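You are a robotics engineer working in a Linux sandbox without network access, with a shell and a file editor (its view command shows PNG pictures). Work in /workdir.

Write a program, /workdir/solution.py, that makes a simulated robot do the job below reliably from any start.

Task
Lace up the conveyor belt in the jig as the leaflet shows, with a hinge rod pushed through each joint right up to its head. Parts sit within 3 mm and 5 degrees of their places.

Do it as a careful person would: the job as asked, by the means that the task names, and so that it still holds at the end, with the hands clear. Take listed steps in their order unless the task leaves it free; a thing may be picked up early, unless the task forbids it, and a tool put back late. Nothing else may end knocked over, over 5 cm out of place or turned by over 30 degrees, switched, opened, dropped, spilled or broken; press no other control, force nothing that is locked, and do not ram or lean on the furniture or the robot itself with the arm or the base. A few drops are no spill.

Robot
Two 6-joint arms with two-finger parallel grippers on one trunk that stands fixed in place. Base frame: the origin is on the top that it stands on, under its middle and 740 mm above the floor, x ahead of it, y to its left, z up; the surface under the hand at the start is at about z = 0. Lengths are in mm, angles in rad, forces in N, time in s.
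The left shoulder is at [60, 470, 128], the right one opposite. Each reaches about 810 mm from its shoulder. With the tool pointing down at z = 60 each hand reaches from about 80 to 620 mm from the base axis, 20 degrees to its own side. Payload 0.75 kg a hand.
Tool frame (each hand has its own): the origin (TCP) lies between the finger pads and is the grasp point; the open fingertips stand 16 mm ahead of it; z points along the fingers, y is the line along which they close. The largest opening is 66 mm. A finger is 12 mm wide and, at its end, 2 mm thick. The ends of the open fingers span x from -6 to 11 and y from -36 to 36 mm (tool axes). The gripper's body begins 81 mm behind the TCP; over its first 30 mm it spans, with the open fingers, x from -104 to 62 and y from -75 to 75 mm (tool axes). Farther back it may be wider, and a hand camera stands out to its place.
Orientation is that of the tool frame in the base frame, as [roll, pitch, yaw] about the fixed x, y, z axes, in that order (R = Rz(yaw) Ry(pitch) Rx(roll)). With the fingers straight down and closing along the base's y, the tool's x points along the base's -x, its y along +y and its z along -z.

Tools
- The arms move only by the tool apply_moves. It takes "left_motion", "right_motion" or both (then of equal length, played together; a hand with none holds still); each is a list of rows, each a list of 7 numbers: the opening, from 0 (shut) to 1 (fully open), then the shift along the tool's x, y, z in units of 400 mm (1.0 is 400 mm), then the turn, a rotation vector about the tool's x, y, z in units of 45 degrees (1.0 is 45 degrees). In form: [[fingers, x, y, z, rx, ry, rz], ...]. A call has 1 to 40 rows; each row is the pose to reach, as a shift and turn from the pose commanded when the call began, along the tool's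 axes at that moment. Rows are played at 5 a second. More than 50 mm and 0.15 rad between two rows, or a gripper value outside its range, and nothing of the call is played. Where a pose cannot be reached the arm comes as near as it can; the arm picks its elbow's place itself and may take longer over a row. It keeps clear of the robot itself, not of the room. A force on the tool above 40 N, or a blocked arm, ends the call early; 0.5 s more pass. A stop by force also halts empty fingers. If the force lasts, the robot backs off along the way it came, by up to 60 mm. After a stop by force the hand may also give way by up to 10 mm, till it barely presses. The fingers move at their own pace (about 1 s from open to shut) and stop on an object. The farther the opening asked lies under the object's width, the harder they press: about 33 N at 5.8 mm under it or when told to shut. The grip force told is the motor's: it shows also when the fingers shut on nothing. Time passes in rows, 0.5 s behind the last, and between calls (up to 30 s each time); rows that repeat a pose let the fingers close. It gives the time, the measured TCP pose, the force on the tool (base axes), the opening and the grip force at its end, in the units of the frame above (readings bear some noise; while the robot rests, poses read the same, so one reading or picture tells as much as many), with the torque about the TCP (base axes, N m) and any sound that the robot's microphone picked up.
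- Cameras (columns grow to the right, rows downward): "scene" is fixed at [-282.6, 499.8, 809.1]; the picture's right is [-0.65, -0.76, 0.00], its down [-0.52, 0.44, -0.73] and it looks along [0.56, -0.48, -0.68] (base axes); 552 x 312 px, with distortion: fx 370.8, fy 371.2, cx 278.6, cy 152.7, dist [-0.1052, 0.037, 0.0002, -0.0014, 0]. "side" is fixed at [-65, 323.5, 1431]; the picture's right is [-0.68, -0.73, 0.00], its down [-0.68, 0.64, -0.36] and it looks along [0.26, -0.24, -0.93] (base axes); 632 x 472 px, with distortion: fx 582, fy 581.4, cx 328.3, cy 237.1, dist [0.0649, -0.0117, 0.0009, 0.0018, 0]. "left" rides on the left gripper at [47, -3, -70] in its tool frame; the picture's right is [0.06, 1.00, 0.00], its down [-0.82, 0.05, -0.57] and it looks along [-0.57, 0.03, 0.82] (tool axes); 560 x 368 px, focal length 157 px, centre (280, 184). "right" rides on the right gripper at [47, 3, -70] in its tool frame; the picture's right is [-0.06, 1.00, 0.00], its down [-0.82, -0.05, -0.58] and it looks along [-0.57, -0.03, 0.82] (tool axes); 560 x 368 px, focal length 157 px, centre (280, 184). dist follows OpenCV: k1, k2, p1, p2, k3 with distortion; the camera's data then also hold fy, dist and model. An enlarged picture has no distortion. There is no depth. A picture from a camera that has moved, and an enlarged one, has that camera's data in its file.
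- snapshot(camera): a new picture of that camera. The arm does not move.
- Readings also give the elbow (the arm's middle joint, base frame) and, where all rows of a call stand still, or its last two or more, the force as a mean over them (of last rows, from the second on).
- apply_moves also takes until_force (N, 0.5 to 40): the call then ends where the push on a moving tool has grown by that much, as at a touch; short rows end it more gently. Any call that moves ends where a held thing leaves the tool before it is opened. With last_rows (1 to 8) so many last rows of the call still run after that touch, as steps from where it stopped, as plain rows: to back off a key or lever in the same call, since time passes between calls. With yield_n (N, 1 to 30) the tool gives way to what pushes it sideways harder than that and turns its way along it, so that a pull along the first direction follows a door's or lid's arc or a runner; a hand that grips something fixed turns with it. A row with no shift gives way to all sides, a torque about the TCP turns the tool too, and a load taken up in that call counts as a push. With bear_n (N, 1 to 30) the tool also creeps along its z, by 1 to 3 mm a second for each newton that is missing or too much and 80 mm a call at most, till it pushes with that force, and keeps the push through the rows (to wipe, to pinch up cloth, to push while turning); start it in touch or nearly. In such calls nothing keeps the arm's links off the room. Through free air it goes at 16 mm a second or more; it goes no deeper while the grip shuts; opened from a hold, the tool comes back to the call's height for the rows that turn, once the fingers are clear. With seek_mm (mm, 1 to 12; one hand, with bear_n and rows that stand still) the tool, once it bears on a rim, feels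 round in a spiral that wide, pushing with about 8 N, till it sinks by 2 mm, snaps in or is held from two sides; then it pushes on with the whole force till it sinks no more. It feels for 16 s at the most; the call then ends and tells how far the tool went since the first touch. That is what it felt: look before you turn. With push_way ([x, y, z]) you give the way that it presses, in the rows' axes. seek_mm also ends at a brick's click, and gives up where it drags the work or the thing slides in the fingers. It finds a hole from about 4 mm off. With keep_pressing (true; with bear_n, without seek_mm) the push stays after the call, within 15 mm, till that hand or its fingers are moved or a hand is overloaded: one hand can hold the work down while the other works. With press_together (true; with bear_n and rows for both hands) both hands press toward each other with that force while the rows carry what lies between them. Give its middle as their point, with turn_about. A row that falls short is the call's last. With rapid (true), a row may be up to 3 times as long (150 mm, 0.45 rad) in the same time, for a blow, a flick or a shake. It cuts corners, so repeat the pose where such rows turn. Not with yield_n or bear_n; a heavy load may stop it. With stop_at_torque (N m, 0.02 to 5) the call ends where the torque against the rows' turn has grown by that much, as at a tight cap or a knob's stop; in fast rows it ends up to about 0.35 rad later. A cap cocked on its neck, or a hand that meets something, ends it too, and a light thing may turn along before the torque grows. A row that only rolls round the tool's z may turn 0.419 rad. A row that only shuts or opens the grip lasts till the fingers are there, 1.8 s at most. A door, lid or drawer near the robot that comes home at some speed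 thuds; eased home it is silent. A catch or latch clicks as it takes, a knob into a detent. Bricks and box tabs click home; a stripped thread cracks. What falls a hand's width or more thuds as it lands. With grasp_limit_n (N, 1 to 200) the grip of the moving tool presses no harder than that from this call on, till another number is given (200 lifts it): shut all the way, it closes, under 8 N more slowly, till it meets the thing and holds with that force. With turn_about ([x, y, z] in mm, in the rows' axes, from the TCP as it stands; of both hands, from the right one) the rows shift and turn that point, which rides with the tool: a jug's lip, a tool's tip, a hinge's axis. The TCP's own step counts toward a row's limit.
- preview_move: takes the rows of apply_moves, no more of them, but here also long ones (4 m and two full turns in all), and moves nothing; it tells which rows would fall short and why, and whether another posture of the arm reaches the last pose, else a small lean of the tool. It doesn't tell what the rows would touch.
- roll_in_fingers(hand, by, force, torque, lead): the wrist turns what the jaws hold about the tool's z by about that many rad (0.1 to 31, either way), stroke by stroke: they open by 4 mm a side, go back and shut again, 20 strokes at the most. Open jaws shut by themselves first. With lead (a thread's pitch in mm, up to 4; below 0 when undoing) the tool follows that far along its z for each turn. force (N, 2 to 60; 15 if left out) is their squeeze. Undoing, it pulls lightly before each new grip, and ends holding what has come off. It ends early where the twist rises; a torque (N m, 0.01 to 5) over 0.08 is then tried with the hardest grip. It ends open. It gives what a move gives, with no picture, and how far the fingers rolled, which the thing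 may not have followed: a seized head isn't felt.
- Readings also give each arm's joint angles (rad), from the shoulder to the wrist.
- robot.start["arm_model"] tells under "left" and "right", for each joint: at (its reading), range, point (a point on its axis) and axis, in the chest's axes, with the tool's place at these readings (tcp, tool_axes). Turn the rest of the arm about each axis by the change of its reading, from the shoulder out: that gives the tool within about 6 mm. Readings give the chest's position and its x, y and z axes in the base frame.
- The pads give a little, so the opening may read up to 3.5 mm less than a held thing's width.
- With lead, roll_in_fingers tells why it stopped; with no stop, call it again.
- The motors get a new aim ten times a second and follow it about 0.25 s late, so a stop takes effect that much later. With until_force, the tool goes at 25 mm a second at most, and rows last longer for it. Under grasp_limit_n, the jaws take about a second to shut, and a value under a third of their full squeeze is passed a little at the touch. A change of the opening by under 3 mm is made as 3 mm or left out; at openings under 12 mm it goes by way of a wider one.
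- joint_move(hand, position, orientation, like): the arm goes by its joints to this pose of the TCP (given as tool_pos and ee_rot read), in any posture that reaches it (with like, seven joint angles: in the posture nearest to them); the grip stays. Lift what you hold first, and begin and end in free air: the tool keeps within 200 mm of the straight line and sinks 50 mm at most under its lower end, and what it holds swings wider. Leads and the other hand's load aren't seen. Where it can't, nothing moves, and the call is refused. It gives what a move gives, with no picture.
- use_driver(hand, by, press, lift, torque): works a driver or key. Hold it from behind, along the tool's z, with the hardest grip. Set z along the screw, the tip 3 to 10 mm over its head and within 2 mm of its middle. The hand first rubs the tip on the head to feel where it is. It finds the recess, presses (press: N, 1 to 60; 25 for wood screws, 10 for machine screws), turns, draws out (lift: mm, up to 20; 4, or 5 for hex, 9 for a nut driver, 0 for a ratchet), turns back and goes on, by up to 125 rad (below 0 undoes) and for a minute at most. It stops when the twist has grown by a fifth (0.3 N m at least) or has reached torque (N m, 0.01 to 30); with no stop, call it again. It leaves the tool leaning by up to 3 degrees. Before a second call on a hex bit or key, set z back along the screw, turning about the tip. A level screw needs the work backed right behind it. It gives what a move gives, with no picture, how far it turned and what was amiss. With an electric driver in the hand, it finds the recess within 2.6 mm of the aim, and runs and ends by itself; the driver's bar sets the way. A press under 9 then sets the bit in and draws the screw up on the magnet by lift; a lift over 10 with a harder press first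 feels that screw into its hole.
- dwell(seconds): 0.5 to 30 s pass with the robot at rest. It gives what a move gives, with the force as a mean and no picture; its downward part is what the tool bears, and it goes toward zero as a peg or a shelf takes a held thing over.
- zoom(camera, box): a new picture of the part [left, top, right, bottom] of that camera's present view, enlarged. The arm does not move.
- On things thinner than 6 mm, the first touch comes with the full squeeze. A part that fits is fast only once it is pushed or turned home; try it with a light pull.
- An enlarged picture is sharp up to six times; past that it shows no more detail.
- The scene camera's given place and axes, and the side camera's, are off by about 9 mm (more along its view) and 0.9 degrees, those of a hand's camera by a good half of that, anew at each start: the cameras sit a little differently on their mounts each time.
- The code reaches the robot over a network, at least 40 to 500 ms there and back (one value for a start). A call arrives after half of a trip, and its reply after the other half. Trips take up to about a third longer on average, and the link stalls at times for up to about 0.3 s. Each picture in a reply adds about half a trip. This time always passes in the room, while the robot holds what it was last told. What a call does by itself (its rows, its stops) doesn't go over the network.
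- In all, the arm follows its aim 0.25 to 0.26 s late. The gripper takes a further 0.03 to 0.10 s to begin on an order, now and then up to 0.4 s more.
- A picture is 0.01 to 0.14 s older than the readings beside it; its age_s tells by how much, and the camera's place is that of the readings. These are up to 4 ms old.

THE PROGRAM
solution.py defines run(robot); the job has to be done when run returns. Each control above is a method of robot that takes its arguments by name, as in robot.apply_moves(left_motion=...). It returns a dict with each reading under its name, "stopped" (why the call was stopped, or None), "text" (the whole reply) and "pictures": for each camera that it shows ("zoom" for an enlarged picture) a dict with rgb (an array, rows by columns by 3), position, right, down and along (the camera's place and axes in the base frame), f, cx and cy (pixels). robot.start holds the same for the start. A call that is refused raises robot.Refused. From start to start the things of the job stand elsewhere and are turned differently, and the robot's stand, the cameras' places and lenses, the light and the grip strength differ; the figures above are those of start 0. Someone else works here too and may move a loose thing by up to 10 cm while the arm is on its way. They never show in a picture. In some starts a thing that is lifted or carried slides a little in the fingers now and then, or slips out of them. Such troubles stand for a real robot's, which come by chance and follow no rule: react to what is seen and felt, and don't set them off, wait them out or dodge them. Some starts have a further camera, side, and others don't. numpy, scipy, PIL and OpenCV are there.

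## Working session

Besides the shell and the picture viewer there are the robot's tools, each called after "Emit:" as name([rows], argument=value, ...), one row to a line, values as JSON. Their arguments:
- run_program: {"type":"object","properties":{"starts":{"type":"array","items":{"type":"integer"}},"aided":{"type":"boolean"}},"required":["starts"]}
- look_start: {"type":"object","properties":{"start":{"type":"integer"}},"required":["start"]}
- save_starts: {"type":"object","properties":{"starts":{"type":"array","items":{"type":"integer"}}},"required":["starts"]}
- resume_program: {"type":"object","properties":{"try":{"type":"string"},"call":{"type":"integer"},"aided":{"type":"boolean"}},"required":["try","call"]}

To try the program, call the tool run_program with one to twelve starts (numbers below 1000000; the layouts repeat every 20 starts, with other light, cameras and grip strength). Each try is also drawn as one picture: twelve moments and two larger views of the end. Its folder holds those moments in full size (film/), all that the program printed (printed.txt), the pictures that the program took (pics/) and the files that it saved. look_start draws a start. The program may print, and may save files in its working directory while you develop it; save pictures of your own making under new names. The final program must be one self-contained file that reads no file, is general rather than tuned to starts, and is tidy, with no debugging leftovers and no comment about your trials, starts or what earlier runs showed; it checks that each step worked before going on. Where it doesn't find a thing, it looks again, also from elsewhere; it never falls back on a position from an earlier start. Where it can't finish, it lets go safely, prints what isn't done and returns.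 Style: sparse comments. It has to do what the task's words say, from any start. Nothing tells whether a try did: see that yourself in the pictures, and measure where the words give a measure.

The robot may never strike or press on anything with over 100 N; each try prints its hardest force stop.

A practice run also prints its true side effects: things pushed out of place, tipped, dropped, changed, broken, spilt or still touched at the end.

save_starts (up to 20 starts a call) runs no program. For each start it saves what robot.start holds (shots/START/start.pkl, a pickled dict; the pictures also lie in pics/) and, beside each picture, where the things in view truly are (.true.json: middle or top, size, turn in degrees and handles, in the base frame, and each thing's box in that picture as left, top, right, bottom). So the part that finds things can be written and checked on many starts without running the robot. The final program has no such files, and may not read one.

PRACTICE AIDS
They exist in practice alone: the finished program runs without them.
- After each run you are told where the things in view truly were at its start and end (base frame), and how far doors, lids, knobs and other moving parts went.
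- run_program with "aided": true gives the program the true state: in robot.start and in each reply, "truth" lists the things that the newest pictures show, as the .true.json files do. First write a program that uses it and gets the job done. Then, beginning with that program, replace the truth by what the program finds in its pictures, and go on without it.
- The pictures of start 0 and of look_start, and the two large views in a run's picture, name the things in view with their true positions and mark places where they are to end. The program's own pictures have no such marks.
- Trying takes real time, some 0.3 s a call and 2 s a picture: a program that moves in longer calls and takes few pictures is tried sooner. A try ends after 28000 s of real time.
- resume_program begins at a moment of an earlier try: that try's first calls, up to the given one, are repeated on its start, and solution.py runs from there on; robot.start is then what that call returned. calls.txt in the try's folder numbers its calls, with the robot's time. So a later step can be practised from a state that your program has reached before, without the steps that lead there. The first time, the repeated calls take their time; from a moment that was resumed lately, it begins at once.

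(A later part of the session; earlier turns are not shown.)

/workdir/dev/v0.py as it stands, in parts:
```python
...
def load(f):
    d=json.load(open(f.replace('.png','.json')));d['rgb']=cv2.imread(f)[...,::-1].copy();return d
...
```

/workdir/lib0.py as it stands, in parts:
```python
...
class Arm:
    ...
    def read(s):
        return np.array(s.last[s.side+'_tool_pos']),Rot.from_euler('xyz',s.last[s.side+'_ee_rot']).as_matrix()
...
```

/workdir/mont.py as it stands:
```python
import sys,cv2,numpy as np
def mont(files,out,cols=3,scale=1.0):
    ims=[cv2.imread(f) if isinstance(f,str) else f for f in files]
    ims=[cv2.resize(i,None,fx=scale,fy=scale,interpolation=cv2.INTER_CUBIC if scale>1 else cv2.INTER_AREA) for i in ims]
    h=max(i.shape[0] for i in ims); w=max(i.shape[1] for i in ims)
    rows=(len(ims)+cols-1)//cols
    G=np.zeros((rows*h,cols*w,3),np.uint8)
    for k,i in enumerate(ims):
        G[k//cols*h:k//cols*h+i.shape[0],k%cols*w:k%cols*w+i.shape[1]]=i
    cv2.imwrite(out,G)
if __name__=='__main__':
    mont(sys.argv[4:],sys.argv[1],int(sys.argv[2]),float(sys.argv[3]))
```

View /workdir/pics/a.png

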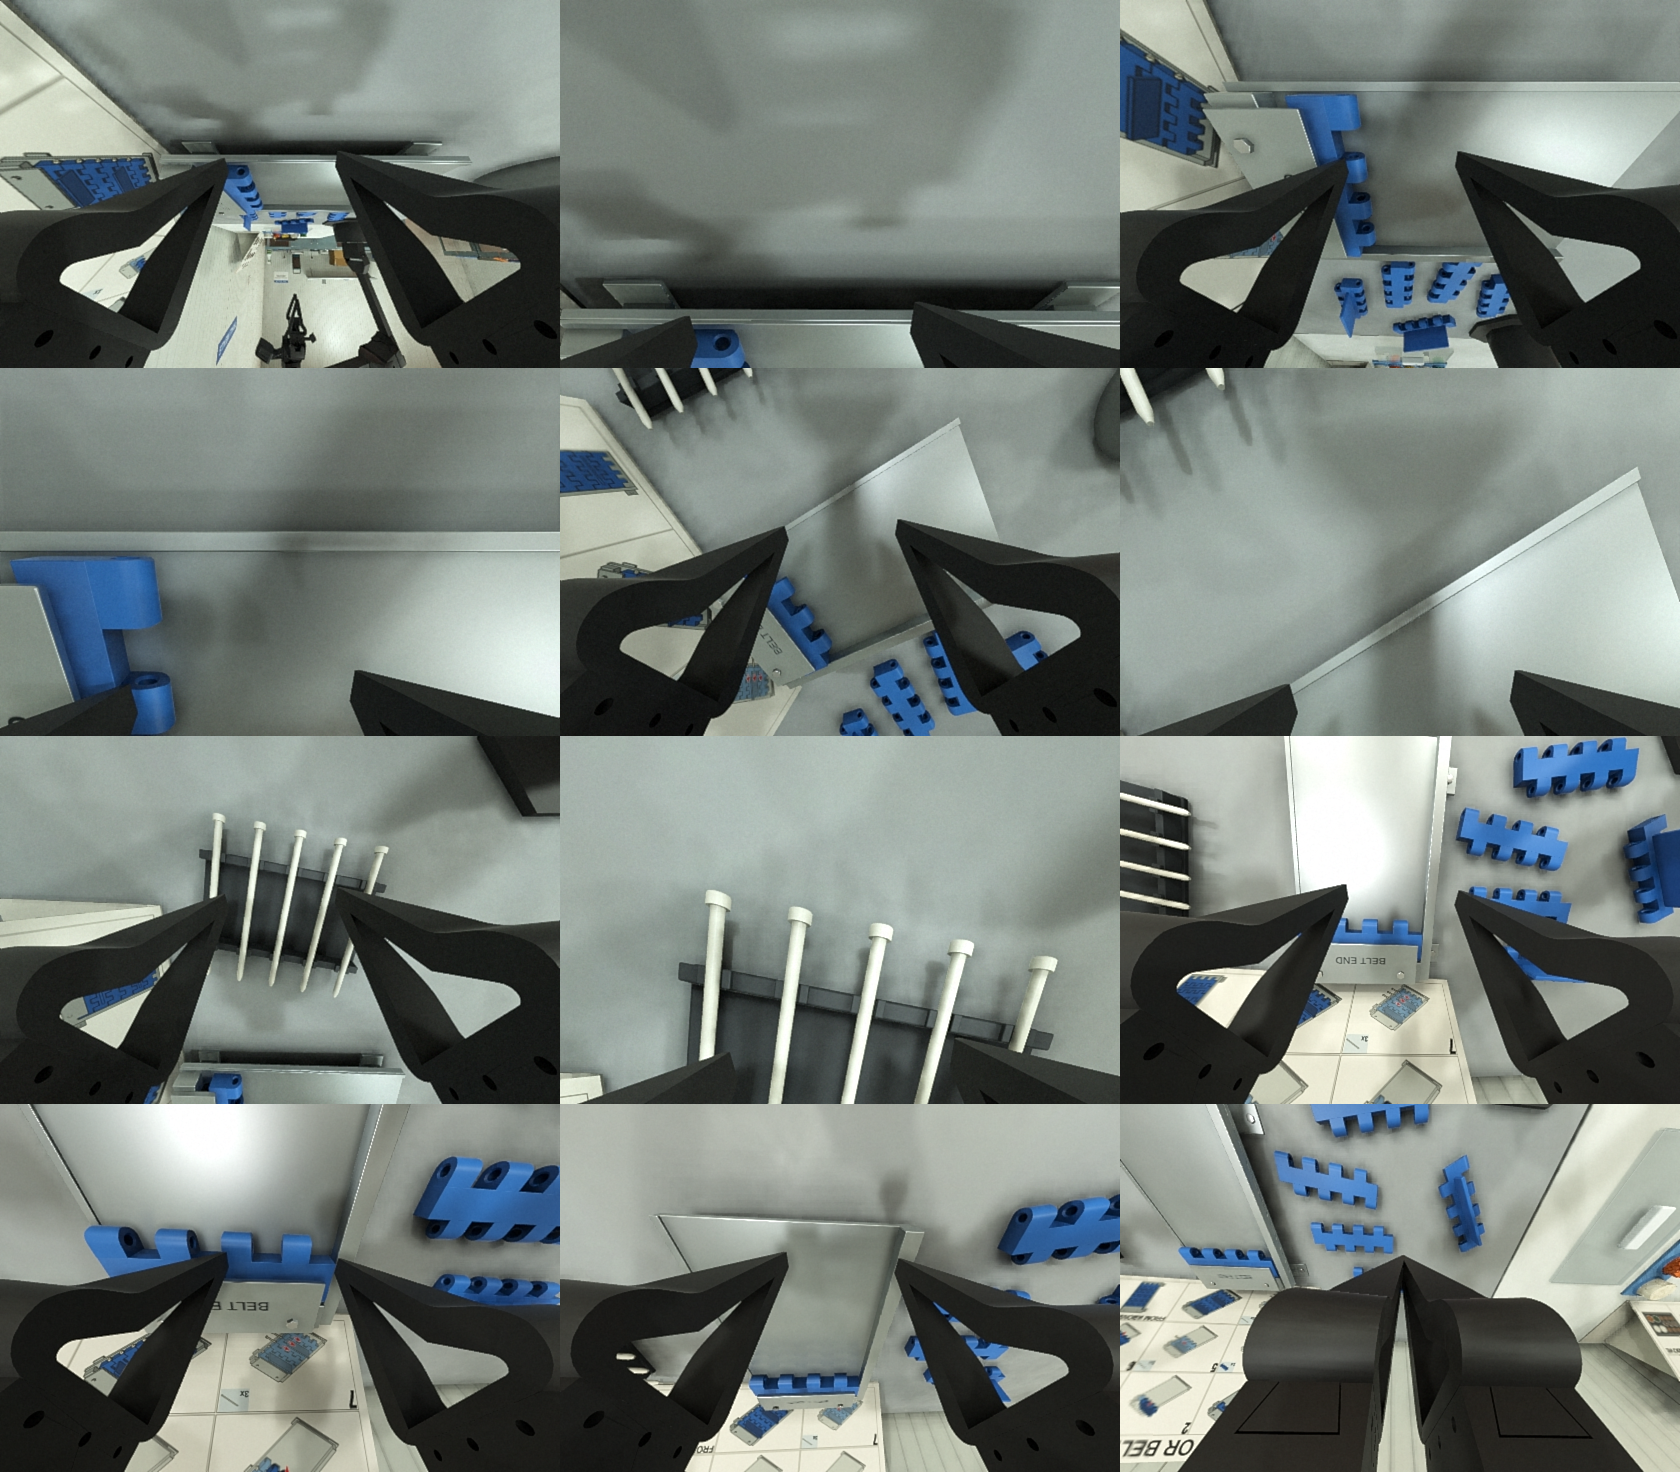

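View /workdir/pics/b.png

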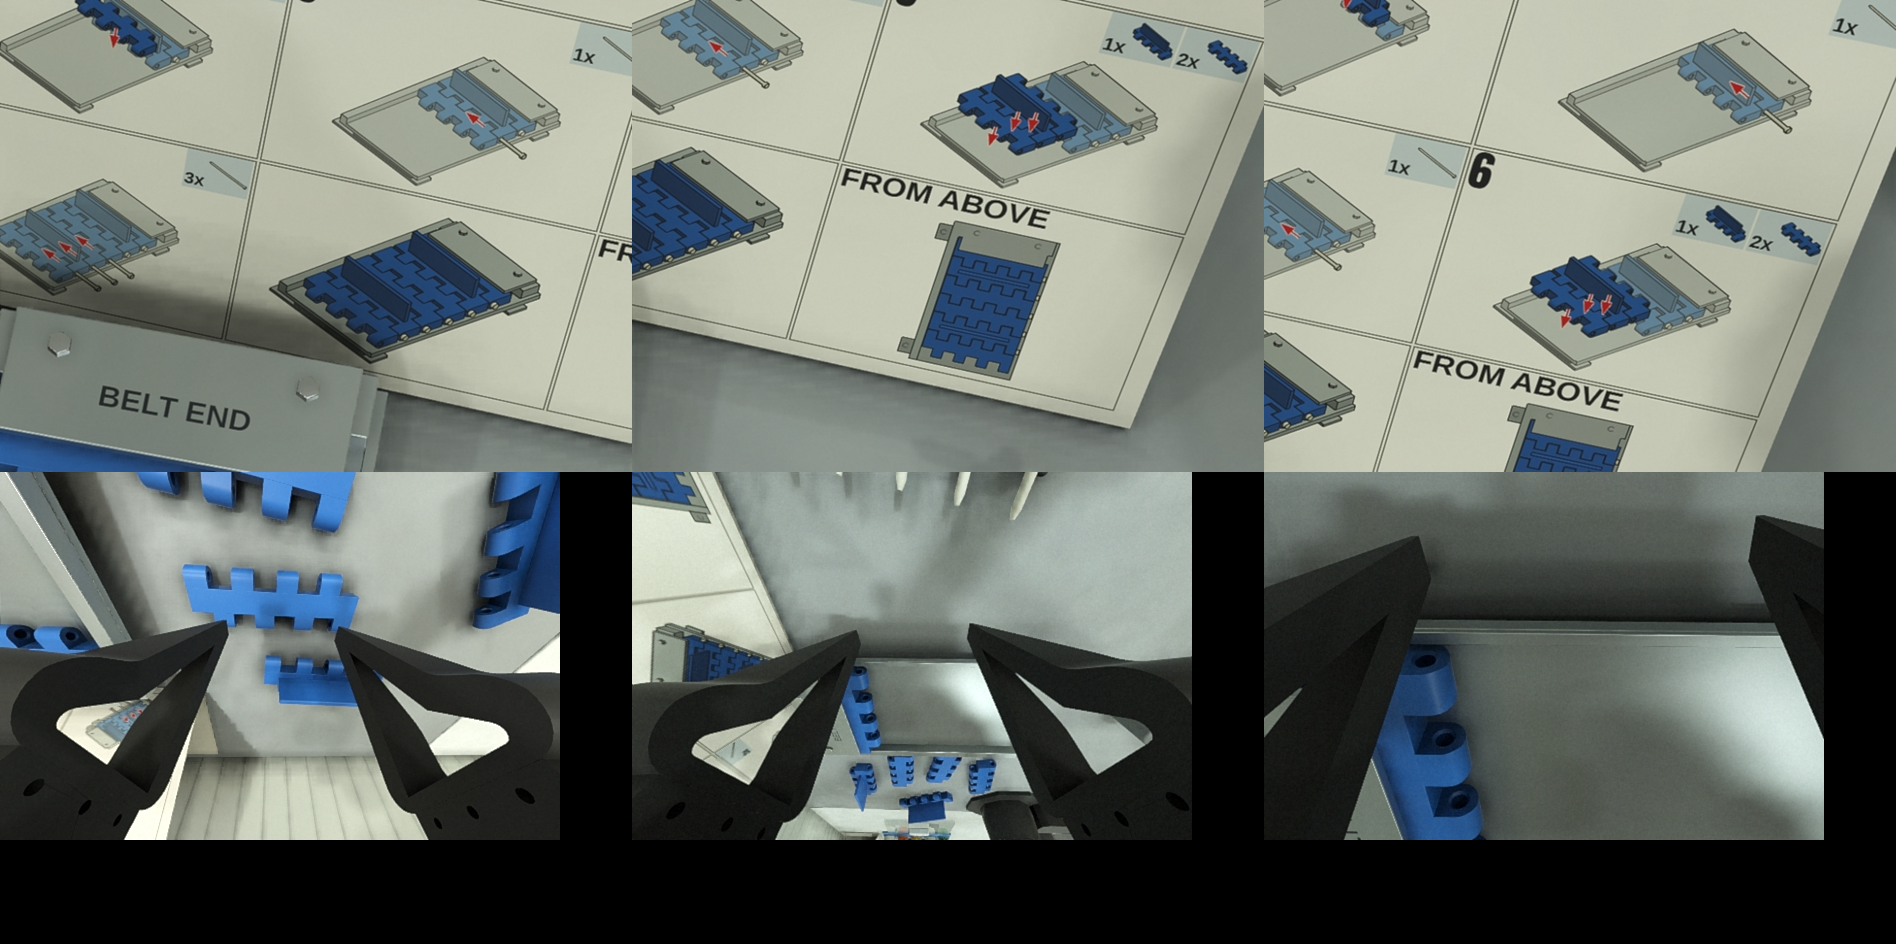

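```bash
cd /workdir; cat > dev/dat.py <<'E'
import pickle,glob
def survey(s):
    f=glob.glob(f'/workdir/runs/01[12]_start{s}/data.pkl')
    return pickle.load(open(f[0],'rb')) if f else None
def pic(r): return list(r['pictures'].values())[0]
E
rm pics/a.png pics/b.png; python - <<'E'
import sys;sys.path.insert(0,'dev')
from dat import *;from mont import mont
bgr=lambda r:pic(r)['rgb'][...,::-1].copy()
mont([bgr([r for t,r in survey(s)[1] if t=='leaflet'][0]) for s in range(12,20)],'pics/a.png',4,.75)
ims=[]
for s in (3,6):
    o=survey(s)[1];ims+=[bgr(r) for t,r in o if t in('survey','rack')]+[cv for cv in [__import__('cv2').resize(o[0][1]['pictures']['side']['rgb'][...,::-1].copy(),(492,368))]]
mont(ims,'pics/b.png',4,.75)
E
ls pics
```

```text
a.png
b.png
m0.png
m1.png
```

View /workdir/pics/a.png

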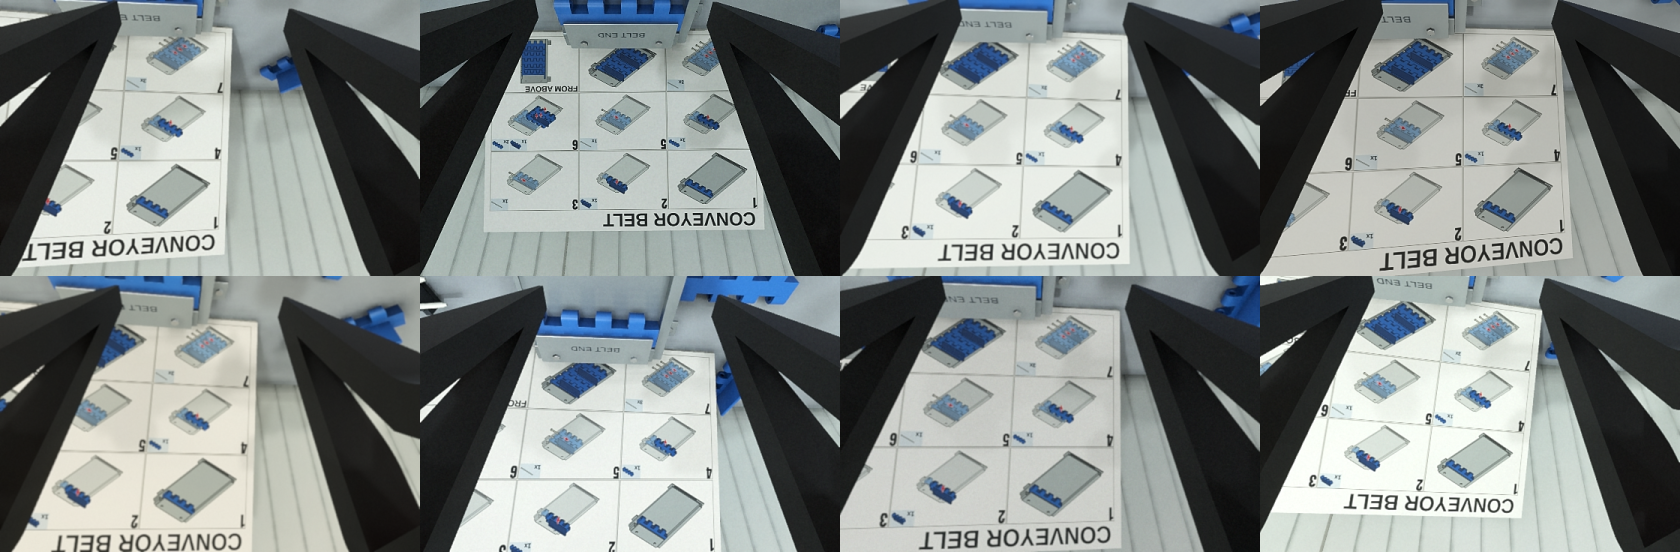

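View /workdir/pics/b.png

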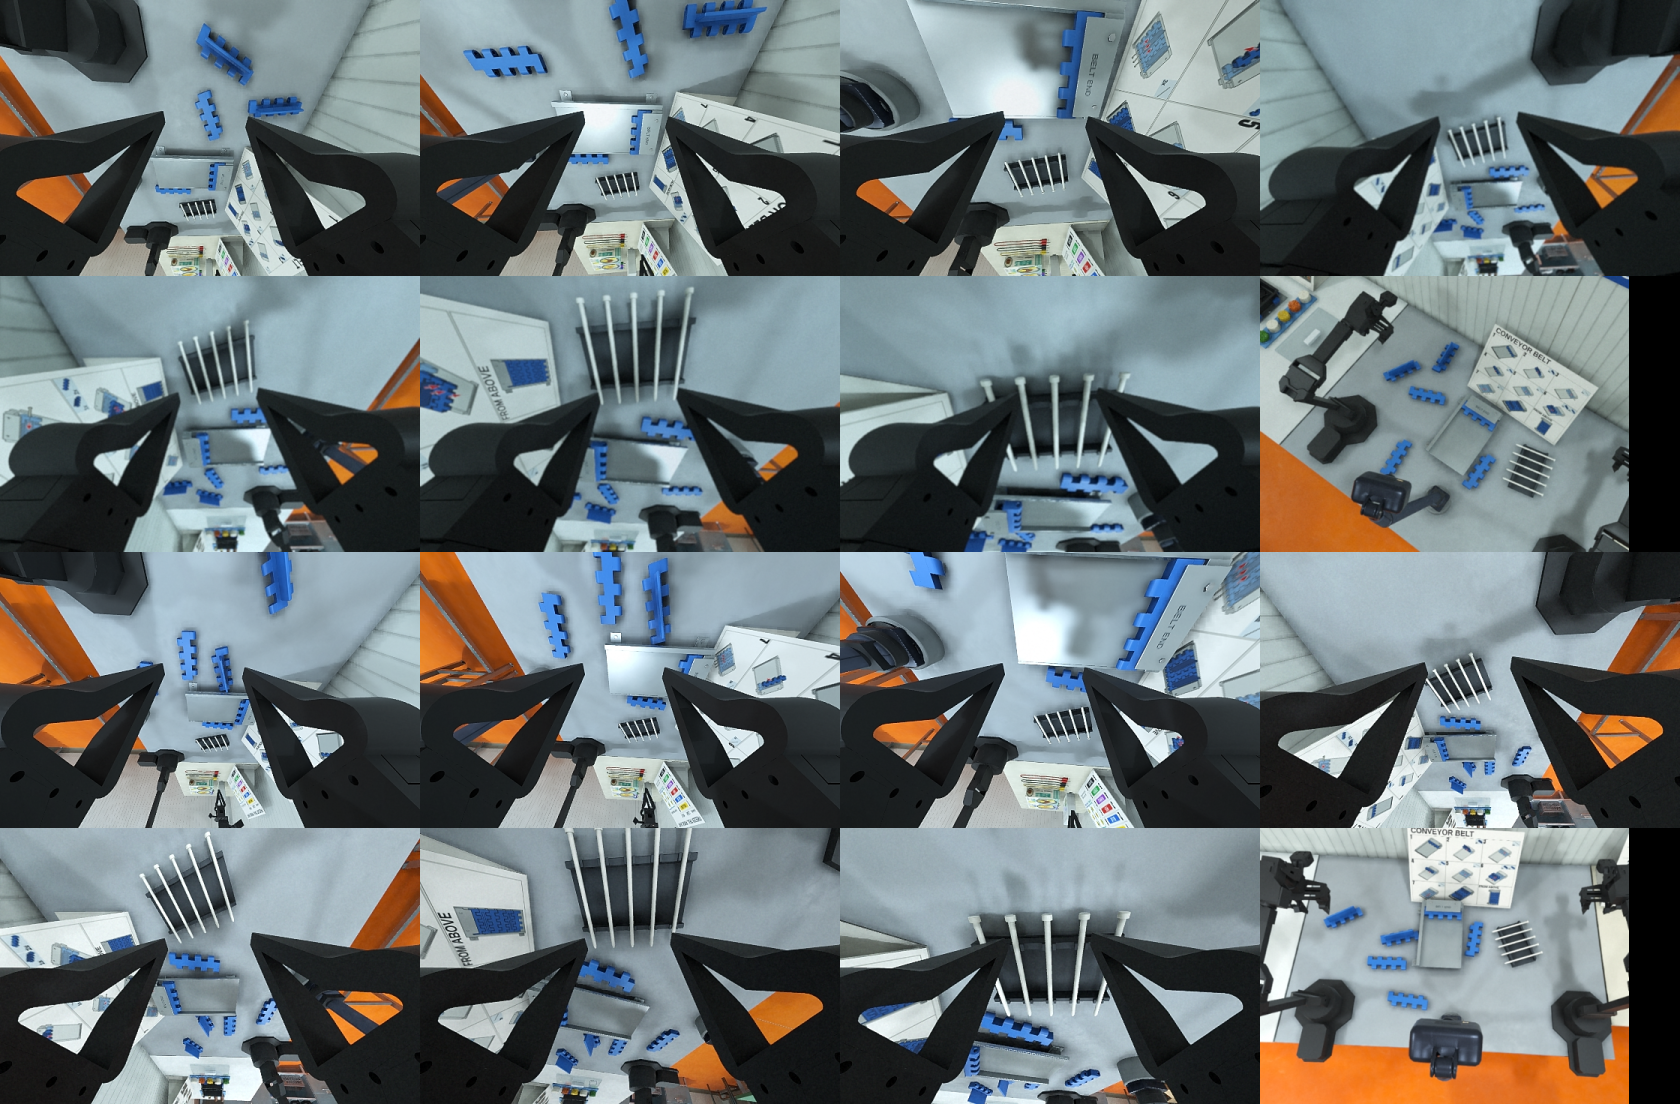

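```bash
mkdir -p /workdir/src; cd /workdir; cat > src/a_geom.py <<'E'
"""Laces a modular conveyor belt in its jig, guided by the two hand cameras.

Lengths are in mm. A module's frame has x across it, y along its hinges and z up from its underside.
The jig's frame is that of the clamped belt end. A rod's frame has x from its head's back to its tip.
"""
import cv2
import numpy as np
from numpy.linalg import inv, norm, solve
from scipy import ndimage
from scipy.spatial.transform import Rotation

LEAFLET = [("module", 1), ("rod", 1), ("module", 2), ("rod", 2), ("module", 3), ("module", 4), ("module", 5),
           ("rod", 3), ("rod", 4), ("rod", 5)]
FLIGHT_SLOTS = (1, 4)

PITCH, HALF_LENGTH, THICK, KNUCKLE = 38.0, 75.5, 16.0, 18.0
PLATE_Z, RACK_Z = 30.0, 25.0
ROD_LENGTH, HEAD = 155.0, 4.0
FINGER_X, FINGER_Z, OPEN = 2.9, 16.0, 66.0
SIDES = {"left": 1, "right": -1}


# ---------------------------------------------------------------- geometry

def pose(p=(0, 0, 0), r=(0, 0, 0)):
    T = np.eye(4)
    T[:3, :3] = cv2.Rodrigues(np.array(r, float))[0]
    T[:3, 3] = p
    return T


def step(x):
    return pose(x[:3], x[3:])


def twist(T):
    return np.r_[T[:3, 3], Rotation.from_matrix(T[:3, :3]).as_rotvec()]


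def shift(x=0.0, y=0.0, z=0.0):
    T = np.eye(4)
    T[:3, 3] = x, y, z
    return T


def turn(axis, angle):
    i, j = (axis + 1) % 3, (axis + 2) % 3
    T = np.eye(4)
    T[i, i] = T[j, j] = np.cos(angle)
    T[j, i] = np.sin(angle)
    T[i, j] = -T[j, i]
    return T


def flat(x, y, z, yaw):
    return shift(x, y, z) @ turn(2, yaw)


def yaw_of(T):
    return np.arctan2(T[1, 0], T[0, 0])


def apply(T, points):
    return np.asarray(points, float) @ T[:3, :3].T + T[:3, 3]


def spread(*groups):
    """Covariance from standard deviations: three of position, three of rotation."""
    return np.diag(np.concatenate([np.broadcast_to(g, 3) for g in groups]) ** 2.0)


def fingers_at(x, y, z, heading, lean=0.0):
    """Tool pose with the fingertips' middle at x, y, z. The camera trails the heading; lean tips the wrist back."""
    return flat(x, y, z, heading) @ turn(1, np.pi - lean) @ shift(-FINGER_X, 0, -FINGER_Z)


def forward(q, side):
    return (shift(60, 470 * SIDES[side], 128) @ turn(2, q[0]) @ turn(1, q[1]) @ shift(59.55, 0, 300)
            @ turn(1, q[2] - np.pi / 2) @ shift(300) @ turn(0, q[3]) @ turn(1, q[4]) @ turn(0, q[5])
            @ shift(199.7) @ turn(1, np.pi / 2))


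def wrist_of(T, side):
    return T[:3, 3] - 199.7 * T[:3, 2] - [60, 470 * SIDES[side], 128]


def joints(T, side):
    w, upper, bend = wrist_of(T, side), np.hypot(59.55, 300), np.arctan2(59.55, 300)
    elbow = np.arccos(np.clip((w @ w - upper ** 2 - 300 ** 2) / (600 * upper), -1, 1))
    swing = np.arctan2(w[1], w[0])
    shoulder = np.arctan2(norm(w[:2]), w[2]) - np.arctan2(300 * np.sin(elbow), upper + 300 * np.cos(elbow)) - bend
    W = (turn(2, swing) @ turn(1, shoulder + elbow + bend - np.pi / 2)).T @ T @ turn(1, -np.pi / 2)
    return np.array([swing, shoulder, elbow + bend, np.arctan2(W[1, 0], -W[2, 0]),
                     np.arccos(np.clip(W[0, 0], -1, 1)), np.arctan2(W[0, 1], W[0, 2])])


# ---------------------------------------------------------------- shapes, as lists of convex parts

def box(xs, ys, zs):
    return np.array([[x, y, z] for x in xs for y in ys for z in zs], float)


def module_parts():
    arc = np.linspace(-np.pi / 2, np.pi / 2, 9)
    profile = np.vstack([np.c_[PITCH / 2 + 8 * np.cos(arc), 8 + 8 * np.sin(arc)], [[9, THICK], [9, 0]]])
    knuckles = [np.array([[s * x, s * (66.5 - PITCH * k + e), z] for e in (-KNUCKLE / 2, KNUCKLE / 2) for x, z in profile])
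                for s in (-1, 1) for k in range(4)]
    return [box((-10.5, 10.5), (-HALF_LENGTH, HALF_LENGTH), (0, THICK))] + knuckles


def barrel(*rings):
    around = np.linspace(0, 2 * np.pi, 16, endpoint=False)
    return np.array([[x, r * np.cos(a), r * np.sin(a)] for x, r in rings for a in around])


def finger_parts(width):
    blade = [[7.8, -.2, 16], [7.8, 2.1, 16], [-1.9, -.2, 16], [-1.9, 2.1, 16], [12.2, 11, -5], [14, 20, -22],
             [-24, 6, -45], [-24, 30, -45]]
    base = [[15, 14, -26], [15, 150, -26], [-24, 6, -45], [-30, 8, -85], [-30, 150, -85]]
    return [(np.array(part) + [0, width / 2, 0]) * [1, s, 1] for part in (blade, base) for s in (1, -1)]


FIN = box((-2.5, 2.5), (-60, 60), (15, 52))
CLAMP = box((0, 52), (-72, 72), (15.5, 21))
FENCE = [box((x, x + 58), (76.5, 88.5), (-6, 15)) for x in range(-237, 50, 58)]
SHAPES = {"flat": module_parts(), "flight": module_parts() + [FIN], "end": module_parts()[:5],
          "rod": [barrel((0, 5), (HEAD, 5)), barrel((HEAD, 3), (ROD_LENGTH - 8, 3), (ROD_LENGTH, 1.5))]}
HALF_TURN = turn(2, np.pi)
E
cat > src/b_view.py <<'E'


# ---------------------------------------------------------------- pictures

class View:
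    """One hand picture. Poses named M are those of a thing in the camera's frame."""

    def __init__(self, picture, scale=1.0):
        rgb = picture["rgb"].astype(np.float32)
        self.size = rgb.shape[:2]
        self.f = np.array([picture["f"], picture.get("fy") or picture["f"]])
        self.centre = np.array([picture["cx"], picture["cy"]]) - 0.5
        self.scale = scale
        self.light = rgb.mean(2)
        self.tint = rgb[..., 2] - rgb[..., 0]
        self.blue = self.tint / (rgb[..., 2] + rgb[..., 0] + 20)
        self.hidden = self.blank()

    def blank(self):
        return np.zeros(self.size, np.uint8)

    def pixels(self, points):
        return points[..., :2] / np.maximum(points[..., 2:], 2) * self.f + self.centre

    def paint(self, M, parts, mask=None):
        mask = self.blank() if mask is None else mask
        for part in parts:
            points = apply(M, part)
            if points[:, 2].max() > 5:
                corners = np.round(self.pixels(points) * 16).astype(np.int32)
                cv2.fillConvexPoly(mask, cv2.convexHull(corners), 1, shift=4)
        return mask

    def inside(self, uv, border=4):
        return np.all((uv > border) & (uv < np.array(self.size[::-1]) - 1 - border), axis=-1)

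    def outline(self, M, parts, blocked):
        """Points on the visible silhouette: in the thing's frame, with their outward normals in the picture."""
        points, normals, weights, gap = [np.zeros((0, 3))], [np.zeros((0, 2))], [np.zeros(0)], 3 * self.scale
        for part in parts:
            seen = apply(M, part)
            if seen[:, 2].min() < 5:
                continue
            uv = self.pixels(seen)
            a = cv2.convexHull(uv.astype(np.float32), returnPoints=False)[:, 0]
            b = np.roll(a, -1)
            length = norm(uv[b] - uv[a], axis=1) + 1e-9
            count = np.minimum(length / gap + 1, 120).astype(int)
            k = np.repeat(np.arange(len(a)), count)
            t = ((np.arange(len(k)) - (np.cumsum(count) - count)[k] + 0.5) / count[k])[:, None]
            points.append(part[a[k]] * (1 - t) + part[b[k]] * t)
            normals.append((uv[b] - uv[a])[k, ::-1] * [1, -1] / length[k, None])
            weights.append(np.minimum(length / count / gap, 1)[k])
        points, normals, weights = (np.concatenate(v) for v in (points, normals, weights))
        uv, along = self.pixels(apply(M, points)), normals[:, ::-1] * [1, -1]
        keep = self.inside(uv) & (weights > 0.1)
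        own = self.paint(M, parts) | blocked
        for mask, offset in ((blocked, -2 * normals), (own, 2 * normals), (own, 2.5 * normals + 1.5 * along),
                             (own, 2.5 * normals - 1.5 * along)):
            u, v = np.round(np.where(keep[:, None], uv + offset, 0)).astype(int).T
            keep &= mask[v, u] == 0
        return points[keep], normals[keep], weights[keep]

    def edges(self, uv, normals, reach, colour):
        """How far along each normal the thing's edge lies; NaN where none is found."""
        t = np.arange(-reach - 3, reach + 3.01, 0.5)
        where = uv[:, None] + normals[:, None] * t[:, None]
        if colour == "blue":
            signal, blue = sample(self.tint, where), sample(self.blue, where)
            valid = (blue[:, :-12] > BLUE) & (blue[:, 12:] < BLUE) | (blue[:, 3:-9] > BLUE) & (blue[:, 9:-3] < BLUE)
        elif colour == "white":
            signal = sample(self.light, where)
            valid = (signal[:, 3:-9] > 70) & (signal[:, 3:-9] > 1.06 * signal[:, 9:-3])
        else:
            signal = -sample(self.light, where)
            valid = (signal[:, :-12] > -90) & (signal[:, 12:] < 1.5 * signal[:, :-12])
        slope = -ndimage.gaussian_filter1d(signal, 1.4, axis=1, order=1)
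        left, mid, right = slope[:, 5:-7], slope[:, 6:-6], slope[:, 7:-5]
        valid &= (mid >= left) & (mid >= right) & (mid > 1)
        best = np.argmax(valid * np.sqrt(abs(mid)) / (1 + (t[6:-6] / reach) ** 2), axis=1)
        left, mid, right, valid = (v[np.arange(len(uv)), best] for v in (left, mid, right, valid))
        fine = 0.25 * (right - left) / np.maximum(2 * mid - left - right, 1e-6)
        return np.where(valid, t[6 + best] + fine, np.nan)


BLUE = 0.33


def sample(image, where, border=cv2.BORDER_REPLICATE):
    where = where.astype(np.float32)
    return cv2.remap(image, where[..., 0], where[..., 1], cv2.INTER_LINEAR, borderMode=border)


class Fit:
    """Moves a pose M so that its outline meets the picture's edges, held back by a prior M0 with covariance S."""

    def __init__(self, view, outline, colour, M0, S, start=None, reaches=(6, 4, 3, 2)):
        self.M, self.share, self.count = M0 if start is None else start, 0.0, 0.0
        prior = np.zeros((7, 7))
        prior[:6, :6], prior[6, 6] = inv(S), (0.8 if colour == "white" else 0.25) ** -2
        swell = 0.0
        for reach in reaches:
            points, normals, weights = outline(self.M)
            if weights.sum() < 8:
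                self.share = 0.0
                return
            uv = view.pixels(apply(self.M, points))
            offsets = view.edges(uv, normals, np.ceil(reach * np.sqrt(view.scale)), colour)
            found = np.isfinite(offsets)
            targets = uv + normals * np.nan_to_num(offsets)[:, None]
            for tolerance in (reach / 3, reach / 4, reach / 5):
                seen = apply(self.M, points)
                error = ((targets - view.pixels(seen)) * normals).sum(1) - swell
                pull = normals * view.f / seen[:, 2:]
                pull = np.c_[pull, -(pull * seen[:, :2]).sum(1) / seen[:, 2]] @ self.M[:3, :3]
                J = np.c_[pull, np.cross(points, pull), np.ones(len(pull))]
                w = found * weights / (1 + (error / tolerance) ** 2 / view.scale) / (0.25 * view.scale)
                A, g = J.T @ (J * w[:, None]), J.T @ (w * error)
                d = solve(A + prior, g + prior @ np.r_[twist(inv(self.M) @ M0), -swell])
                self.M, swell = self.M @ step(d[:6]), swell + d[6]
                g, error = g - A @ d, error - J @ d
        good = found & (abs(error) < 0.8 * np.sqrt(view.scale))
        self.count, self.share = weights[good].sum(), weights[good].sum() / weights.sum()
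        coupling = A[:6, 6] / (A[6, 6] + prior[6, 6])
        self.A = A[:6, :6] - np.outer(coupling, A[6, :6])
        self.g = g[:6] - coupling * (g[6] - prior[6, 6] * swell)
        change = twist(inv(M0) @ self.M)
        self.surprise = np.sqrt(change @ solve(S, change))
        self.points, self.good, self.swell = points, good, swell


def finger_edges(view, M, width):
    """The fingers' silhouette edges in the tool's frame, like View.outline."""
    points, normals = [], []
    for s in (1, -1):
        for a, b, count, sign in (([8.2, 3, 14], [11.9, 10.5, -4], 14, -1), ([5.4, -.14, 16], [0, -.14, 16], 6, 1),
                                  ([-2.8, .1, 13.6], [-22.9, 5.75, -42], 24, 1)):
            line = (np.linspace(a, b, count) + [0, width / 2, 0]) * [1, s, 1]
            along = np.gradient(view.pixels(apply(M, line)), axis=0) * s * sign
            points.append(line)
            normals.append(along[:, ::-1] * [-1, 1] / norm(along, axis=1)[:, None])
    points, normals = np.vstack(points), np.vstack(normals)
    keep = view.inside(view.pixels(apply(M, points)))
    return points[keep], normals[keep], np.ones(keep.sum())


def camera_mount(view, side, width):
    """The camera's pose in the tool's frame, from where it sees the open fingers."""
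    nominal = np.eye(4)
    nominal[:3, :3] = Rotation.from_euler("xyz", [-35.12, 0, 90 - 3.44 * SIDES[side]], degrees=True).as_matrix()
    nominal[:3, 3] = 47.15, -2.8 * SIDES[side], -70.05
    M0 = inv(nominal)
    points, normals, _ = finger_edges(view, M0, width)
    grid = np.mgrid[-13:13.1:1.3, -13:13.1:1.3, -20:20.1:2.5].reshape(3, -1).T
    uv = view.pixels(apply(M0, points) + grid[:, None])
    shade, across = np.log(view.light + 20), normals * 2 * view.scale
    contrast = np.minimum(sample(shade, uv + across) - sample(shade, uv - across), 0.5).sum(1)
    start = shift(*grid[contrast.argmax()]) @ M0
    fit = Fit(view, lambda M: finger_edges(view, M, width), "dark", start, spread(5, 0.008), reaches=(5, 4, 3, 2))
    return inv(fit.M), fit.share
E
cat > dev/load.py <<'E'
import glob,sys
sys.path.insert(0,'/workdir');sys.path.insert(0,'/workdir/dev')
exec(''.join(open(f).read() for f in sorted(glob.glob('/workdir/src/[a-y]_*.py'))))
from dat import *
from mont import mont
np.set_printoptions(suppress=True,linewidth=200,precision=2)
def Tof(r,side):
    T=np.eye(4);T[:3,3]=r[side+'_tool_pos'];T[:3,:3]=Rotation.from_euler('xyz',r[side+'_ee_rot']).as_matrix();return T
def desc(T): return np.r_[T[:3,3],Rotation.from_matrix(T[:3,:3]).as_euler('xyz',degrees=True)].round(2)
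def contour(im,mask,col,k=1):
    m=cv2.resize(mask,None,fx=k,fy=k,interpolation=cv2.INTER_NEAREST)
    cv2.drawContours(im,cv2.findContours(m,cv2.RETR_LIST,cv2.CHAIN_APPROX_NONE)[0],-1,col,1)
def dots(im,v,f,k=1):
    for u,g in zip(v.pixels(apply(f.M,f.points)),f.good): cv2.circle(im,tuple(np.round(((u+.5)*k-.5)*16).astype(int)),12,(0,255,0) if g else (0,0,255),-1,cv2.LINE_AA,4)
E
cat > dev/u1.py <<'E'
from load import *
import time
ims=[];keys=set()
for s in range(20):
    d=survey(s)
    if not d: continue
    o=d[1];row=[]
    for side,r in zip(SIDES,(o[1][1],o[2][1])):
        p=pic(r);f0=o[0][1]['pictures'][side]['f'];keys|=set(o[0][1]['pictures'][side])
        t=time.time();H,sh=camera_mount(View(p,p['f']/f0),side,r[side+'_grip_width']);t=time.time()-t
        H2,sh2=camera_mount(View(o[0][1]['pictures'][side]),side,r[side+'_grip_width'])
        tip=[3,0,16];row+=[f0,desc(H).round(1),round(sh,2),round(sh2,2),(apply(H2@inv(H),tip)-tip).round(1)]
        if s in (3,6):
            p=o[0][1]['pictures'][side];v=View(p);im=p['rgb'][...,::-1].copy();contour(im,v.paint(inv(H),finger_parts(66)),(0,0,255));ims.append(im)
    print(s,*row)
print(keys,t)
import json
for f,w in (('043_left',66),('050_left',20.1),('054_left',0)):
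    f='/workdir/runs/006_start1/pics/'+f;p=json.load(open(f+'.json'));im=cv2.imread(f+'.png');p['rgb']=im[...,::-1].copy();v=View(p)
    if w==66: H,_=camera_mount(v,'left',66)
    contour(im,v.paint(inv(H),finger_parts(w)),(0,0,255));ims.append(im)
mont(ims[1:],'/workdir/pics/a.png',3,.9)
E
cd dev; python u1.py
```

```text
Traceback (most recent call last):
  File "/workdir/dev/u1.py", line 10, in <module>
    t=time.time();H,sh=camera_mount(View(p,p['f']/f0),side,r[side+'_grip_width']);t=time.time()-t
                                                           ~^^^^^^^^^^^^^^^^^^^^
KeyError: 'left_grip_width'
```

```bash
cd /workdir/dev; python -c "
from load import *
o=survey(0)[1]
for k in (1,3): print(o[k][1].keys(),o[k][1]['text'][:300],{a:b for a,b in pic(o[k][1]).items() if a!='rgb'})
"; sed -i "s/r\[side+'_grip_width'\]/66/g" u1.py; python u1.py
```

```text
dict_keys(['stopped', 'text', '2.54 times; it has an f, cx and cy of its own', 'truth', 'pictures']) 2.54 times; it has an f, cx and cy of its own {'position': array([367.1, 428.9, 320. ]), 'right': array([-0.06,  1.  ,  0.  ]), 'down': array([0.83, 0.05, 0.56]), 'along': array([ 0.56,  0.03, -0.83]), 'f': 397.4, 'cx': 280.0, 'cy': 187.8, 'age_s': 0.019}
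dict_keys(['stopped', 'text', 'taken', 'truth', 'pictures']) taken {'position': array([299.8, 417.2, 346.2]), 'right': array([ 1.  ,  0.07, -0.02]), 'down': array([ 0.07, -0.82,  0.57]), 'along': array([ 0.03, -0.57, -0.82]), 'f': 156.6, 'cx': 280.0, 'cy': 184.0, 'age_s': 0.019}
0 156.6 [ 56.   -2.4 -77.2 -34.7   0.1  86.3] 1.0 1.0 [-0.1 -0.   0.3] 156.6 [ 47.6  -0.6 -68.5 -35.2  -0.2  94.2] 0.96 0.93 [-0.1  0.   0.2]
1 156.6 [ 44.9  -4.8 -70.  -35.2   0.3  86.4] 0.97 0.98 [-0.  -0.   0.2] 156.6 [ 46.5   2.6 -68.5 -35.2  -0.1  93.7] 0.97 0.99 [-0.1 -0.   0.3]
2 156.6 [ 46.   -2.2 -62.1 -35.    0.2  86.6] 0.99 0.98 [-0.1 -0.   0.3] 156.6 [ 45.1   7.2 -67.  -35.2  -0.3  93.4] 0.96 0.98 [0.  0.  0.2]
3 156.6 [ 45.3  -0.4 -69.3 -35.2   0.4  86. ] 0.97 0.99 [-0.1 -0.   0.3] 156.6 [ 48.2  -3.  -75.  -35.3  -0.4  93.7] 0.98 0.98 [-0.1  0.   0.3]
5 156.6 [ 57.7  -9.4 -77.1 -34.9   0.6  86.4] 0.96 0.95 [-0.1 -0.1  0.4] 156.6 [ 46.9   2.2 -65.2 -35.4  -0.4  93.6] 0.99 1.0 [-0.   0.   0.1]
6 156.6 [ 46.2   1.4 -73.  -35.    0.7  86.8] 0.96 0.98 [-0.  -0.   0.1] 156.6 [ 40.1   4.6 -69.4 -35.4  -0.4  93.9] 0.95 0.99 [-0.   0.   0.3]
7 156.6 [ 49.7  -0.3 -73.6 -35.1   0.3  86.6] 0.97 0.99 [-0.  -0.   0.3] 156.6 [ 47.8   4.4 -71.6 -34.9  -0.4  93.1] 0.99 0.99 [-0.1  0.   0.2]
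8 156.6 [ 53.4  -7.1 -76.7 -34.9  -0.1  86.5] 0.96 0.97 [-0.1  0.   0.2] 156.6 [ 47.2   3.1 -79.6 -35.1  -0.4  93.2] 1.0 0.99 [-0.   0.   0.3]
9 156.6 [ 46.   -3.7 -73.9 -35.6   0.6  86.7] 1.0 1.0 [-0.  -0.   0.2] 156.6 [ 50.5   3.8 -79.1 -34.9  -0.2  93.5] 1.0 0.99 [-0.  -0.   0.3]
10 156.6 [ 49.6  -1.9 -79.1 -35.1   0.2  86.4] 0.98 0.98 [-0.  -0.   0.1] 156.6 [ 40.8   2.1 -70.7 -35.1   0.   94. ] 1.0 1.0 [-0.   0.   0.3]
11 156.6 [ 44.9  -2.  -74.8 -35.3   0.5  86.4] 0.96 0.97 [-0.  -0.   0.2] 156.6 [ 39.2   7.7 -60.3 -35.5  -0.   93.3] 0.97 0.98 [-0.  -0.   0.1]
12 156.6 [ 45.1  -1.2 -67.8 -35.    0.8  86.8] 0.97 0.98 [-0.  -0.1  0.3] 156.6 [ 51.2   5.2 -63.3 -34.9  -0.4  93.1] 0.97 0.95 [-0.   0.   0.1]
13 156.6 [ 41.7  -0.2 -65.7 -35.2   0.3  86.9] 0.95 0.97 [-0.  -0.   0.1] 156.6 [ 49.6   6.1 -65.4 -35.1   0.1  93.4] 0.99 0.99 [-0.1 -0.   0.2]
14 156.6 [ 43.3  -0.4 -69.8 -34.9   0.6  87.3] 0.97 0.98 [-0.  -0.1  0.3] 156.6 [ 52.   -0.3 -71.9 -35.   -0.   93.5] 1.0 1.0 [-0.   0.   0.2]
15 156.6 [ 40.2  -2.3 -66.4 -35.    0.1  86.2] 1.0 1.0 [-0.   0.   0.1] 156.6 [ 50.9  -2.  -76.  -35.4   0.1  94.2] 1.0 1.0 [-0.   0.   0.2]
16 156.6 [ 50.2  -0.8 -69.  -35.    0.2  85.5] 0.99 1.0 [-0.  -0.   0.3] 156.6 [ 48.3  -0.7 -70.4 -35.2   0.2  93.5] 1.0 1.0 [-0.   0.   0.2]
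17 156.6 [ 46.6  -4.5 -64.3 -34.7   0.9  86.4] 0.96 0.99 [-0.1 -0.   0.3] 156.6 [ 47.3   1.3 -67.6 -35.6  -0.8  92.9] 0.99 0.99 [-0.   0.   0.2]
18 156.6 [ 41.5   1.5 -59.4 -35.5   0.2  86.1] 0.94 0.97 [-0.1  0.   0.2] 156.6 [ 52.7   4.2 -79.6 -35.4  -0.1  93.7] 1.0 1.0 [-0.   0.   0.2]
19 156.6 [ 42.5   1.  -68.  -35.3   0.4  86. ] 0.99 0.98 [-0.1  0.   0.2] 156.6 [ 50.3   4.1 -66.5 -35.2  -0.4  93.9] 0.99 1.0 [-0.   0.   0.2]
{'down', 'position', 'f', 'right', 'cx', 'rgb', 'along', 'age_s', 'cy'} 0.06861710548400879
```

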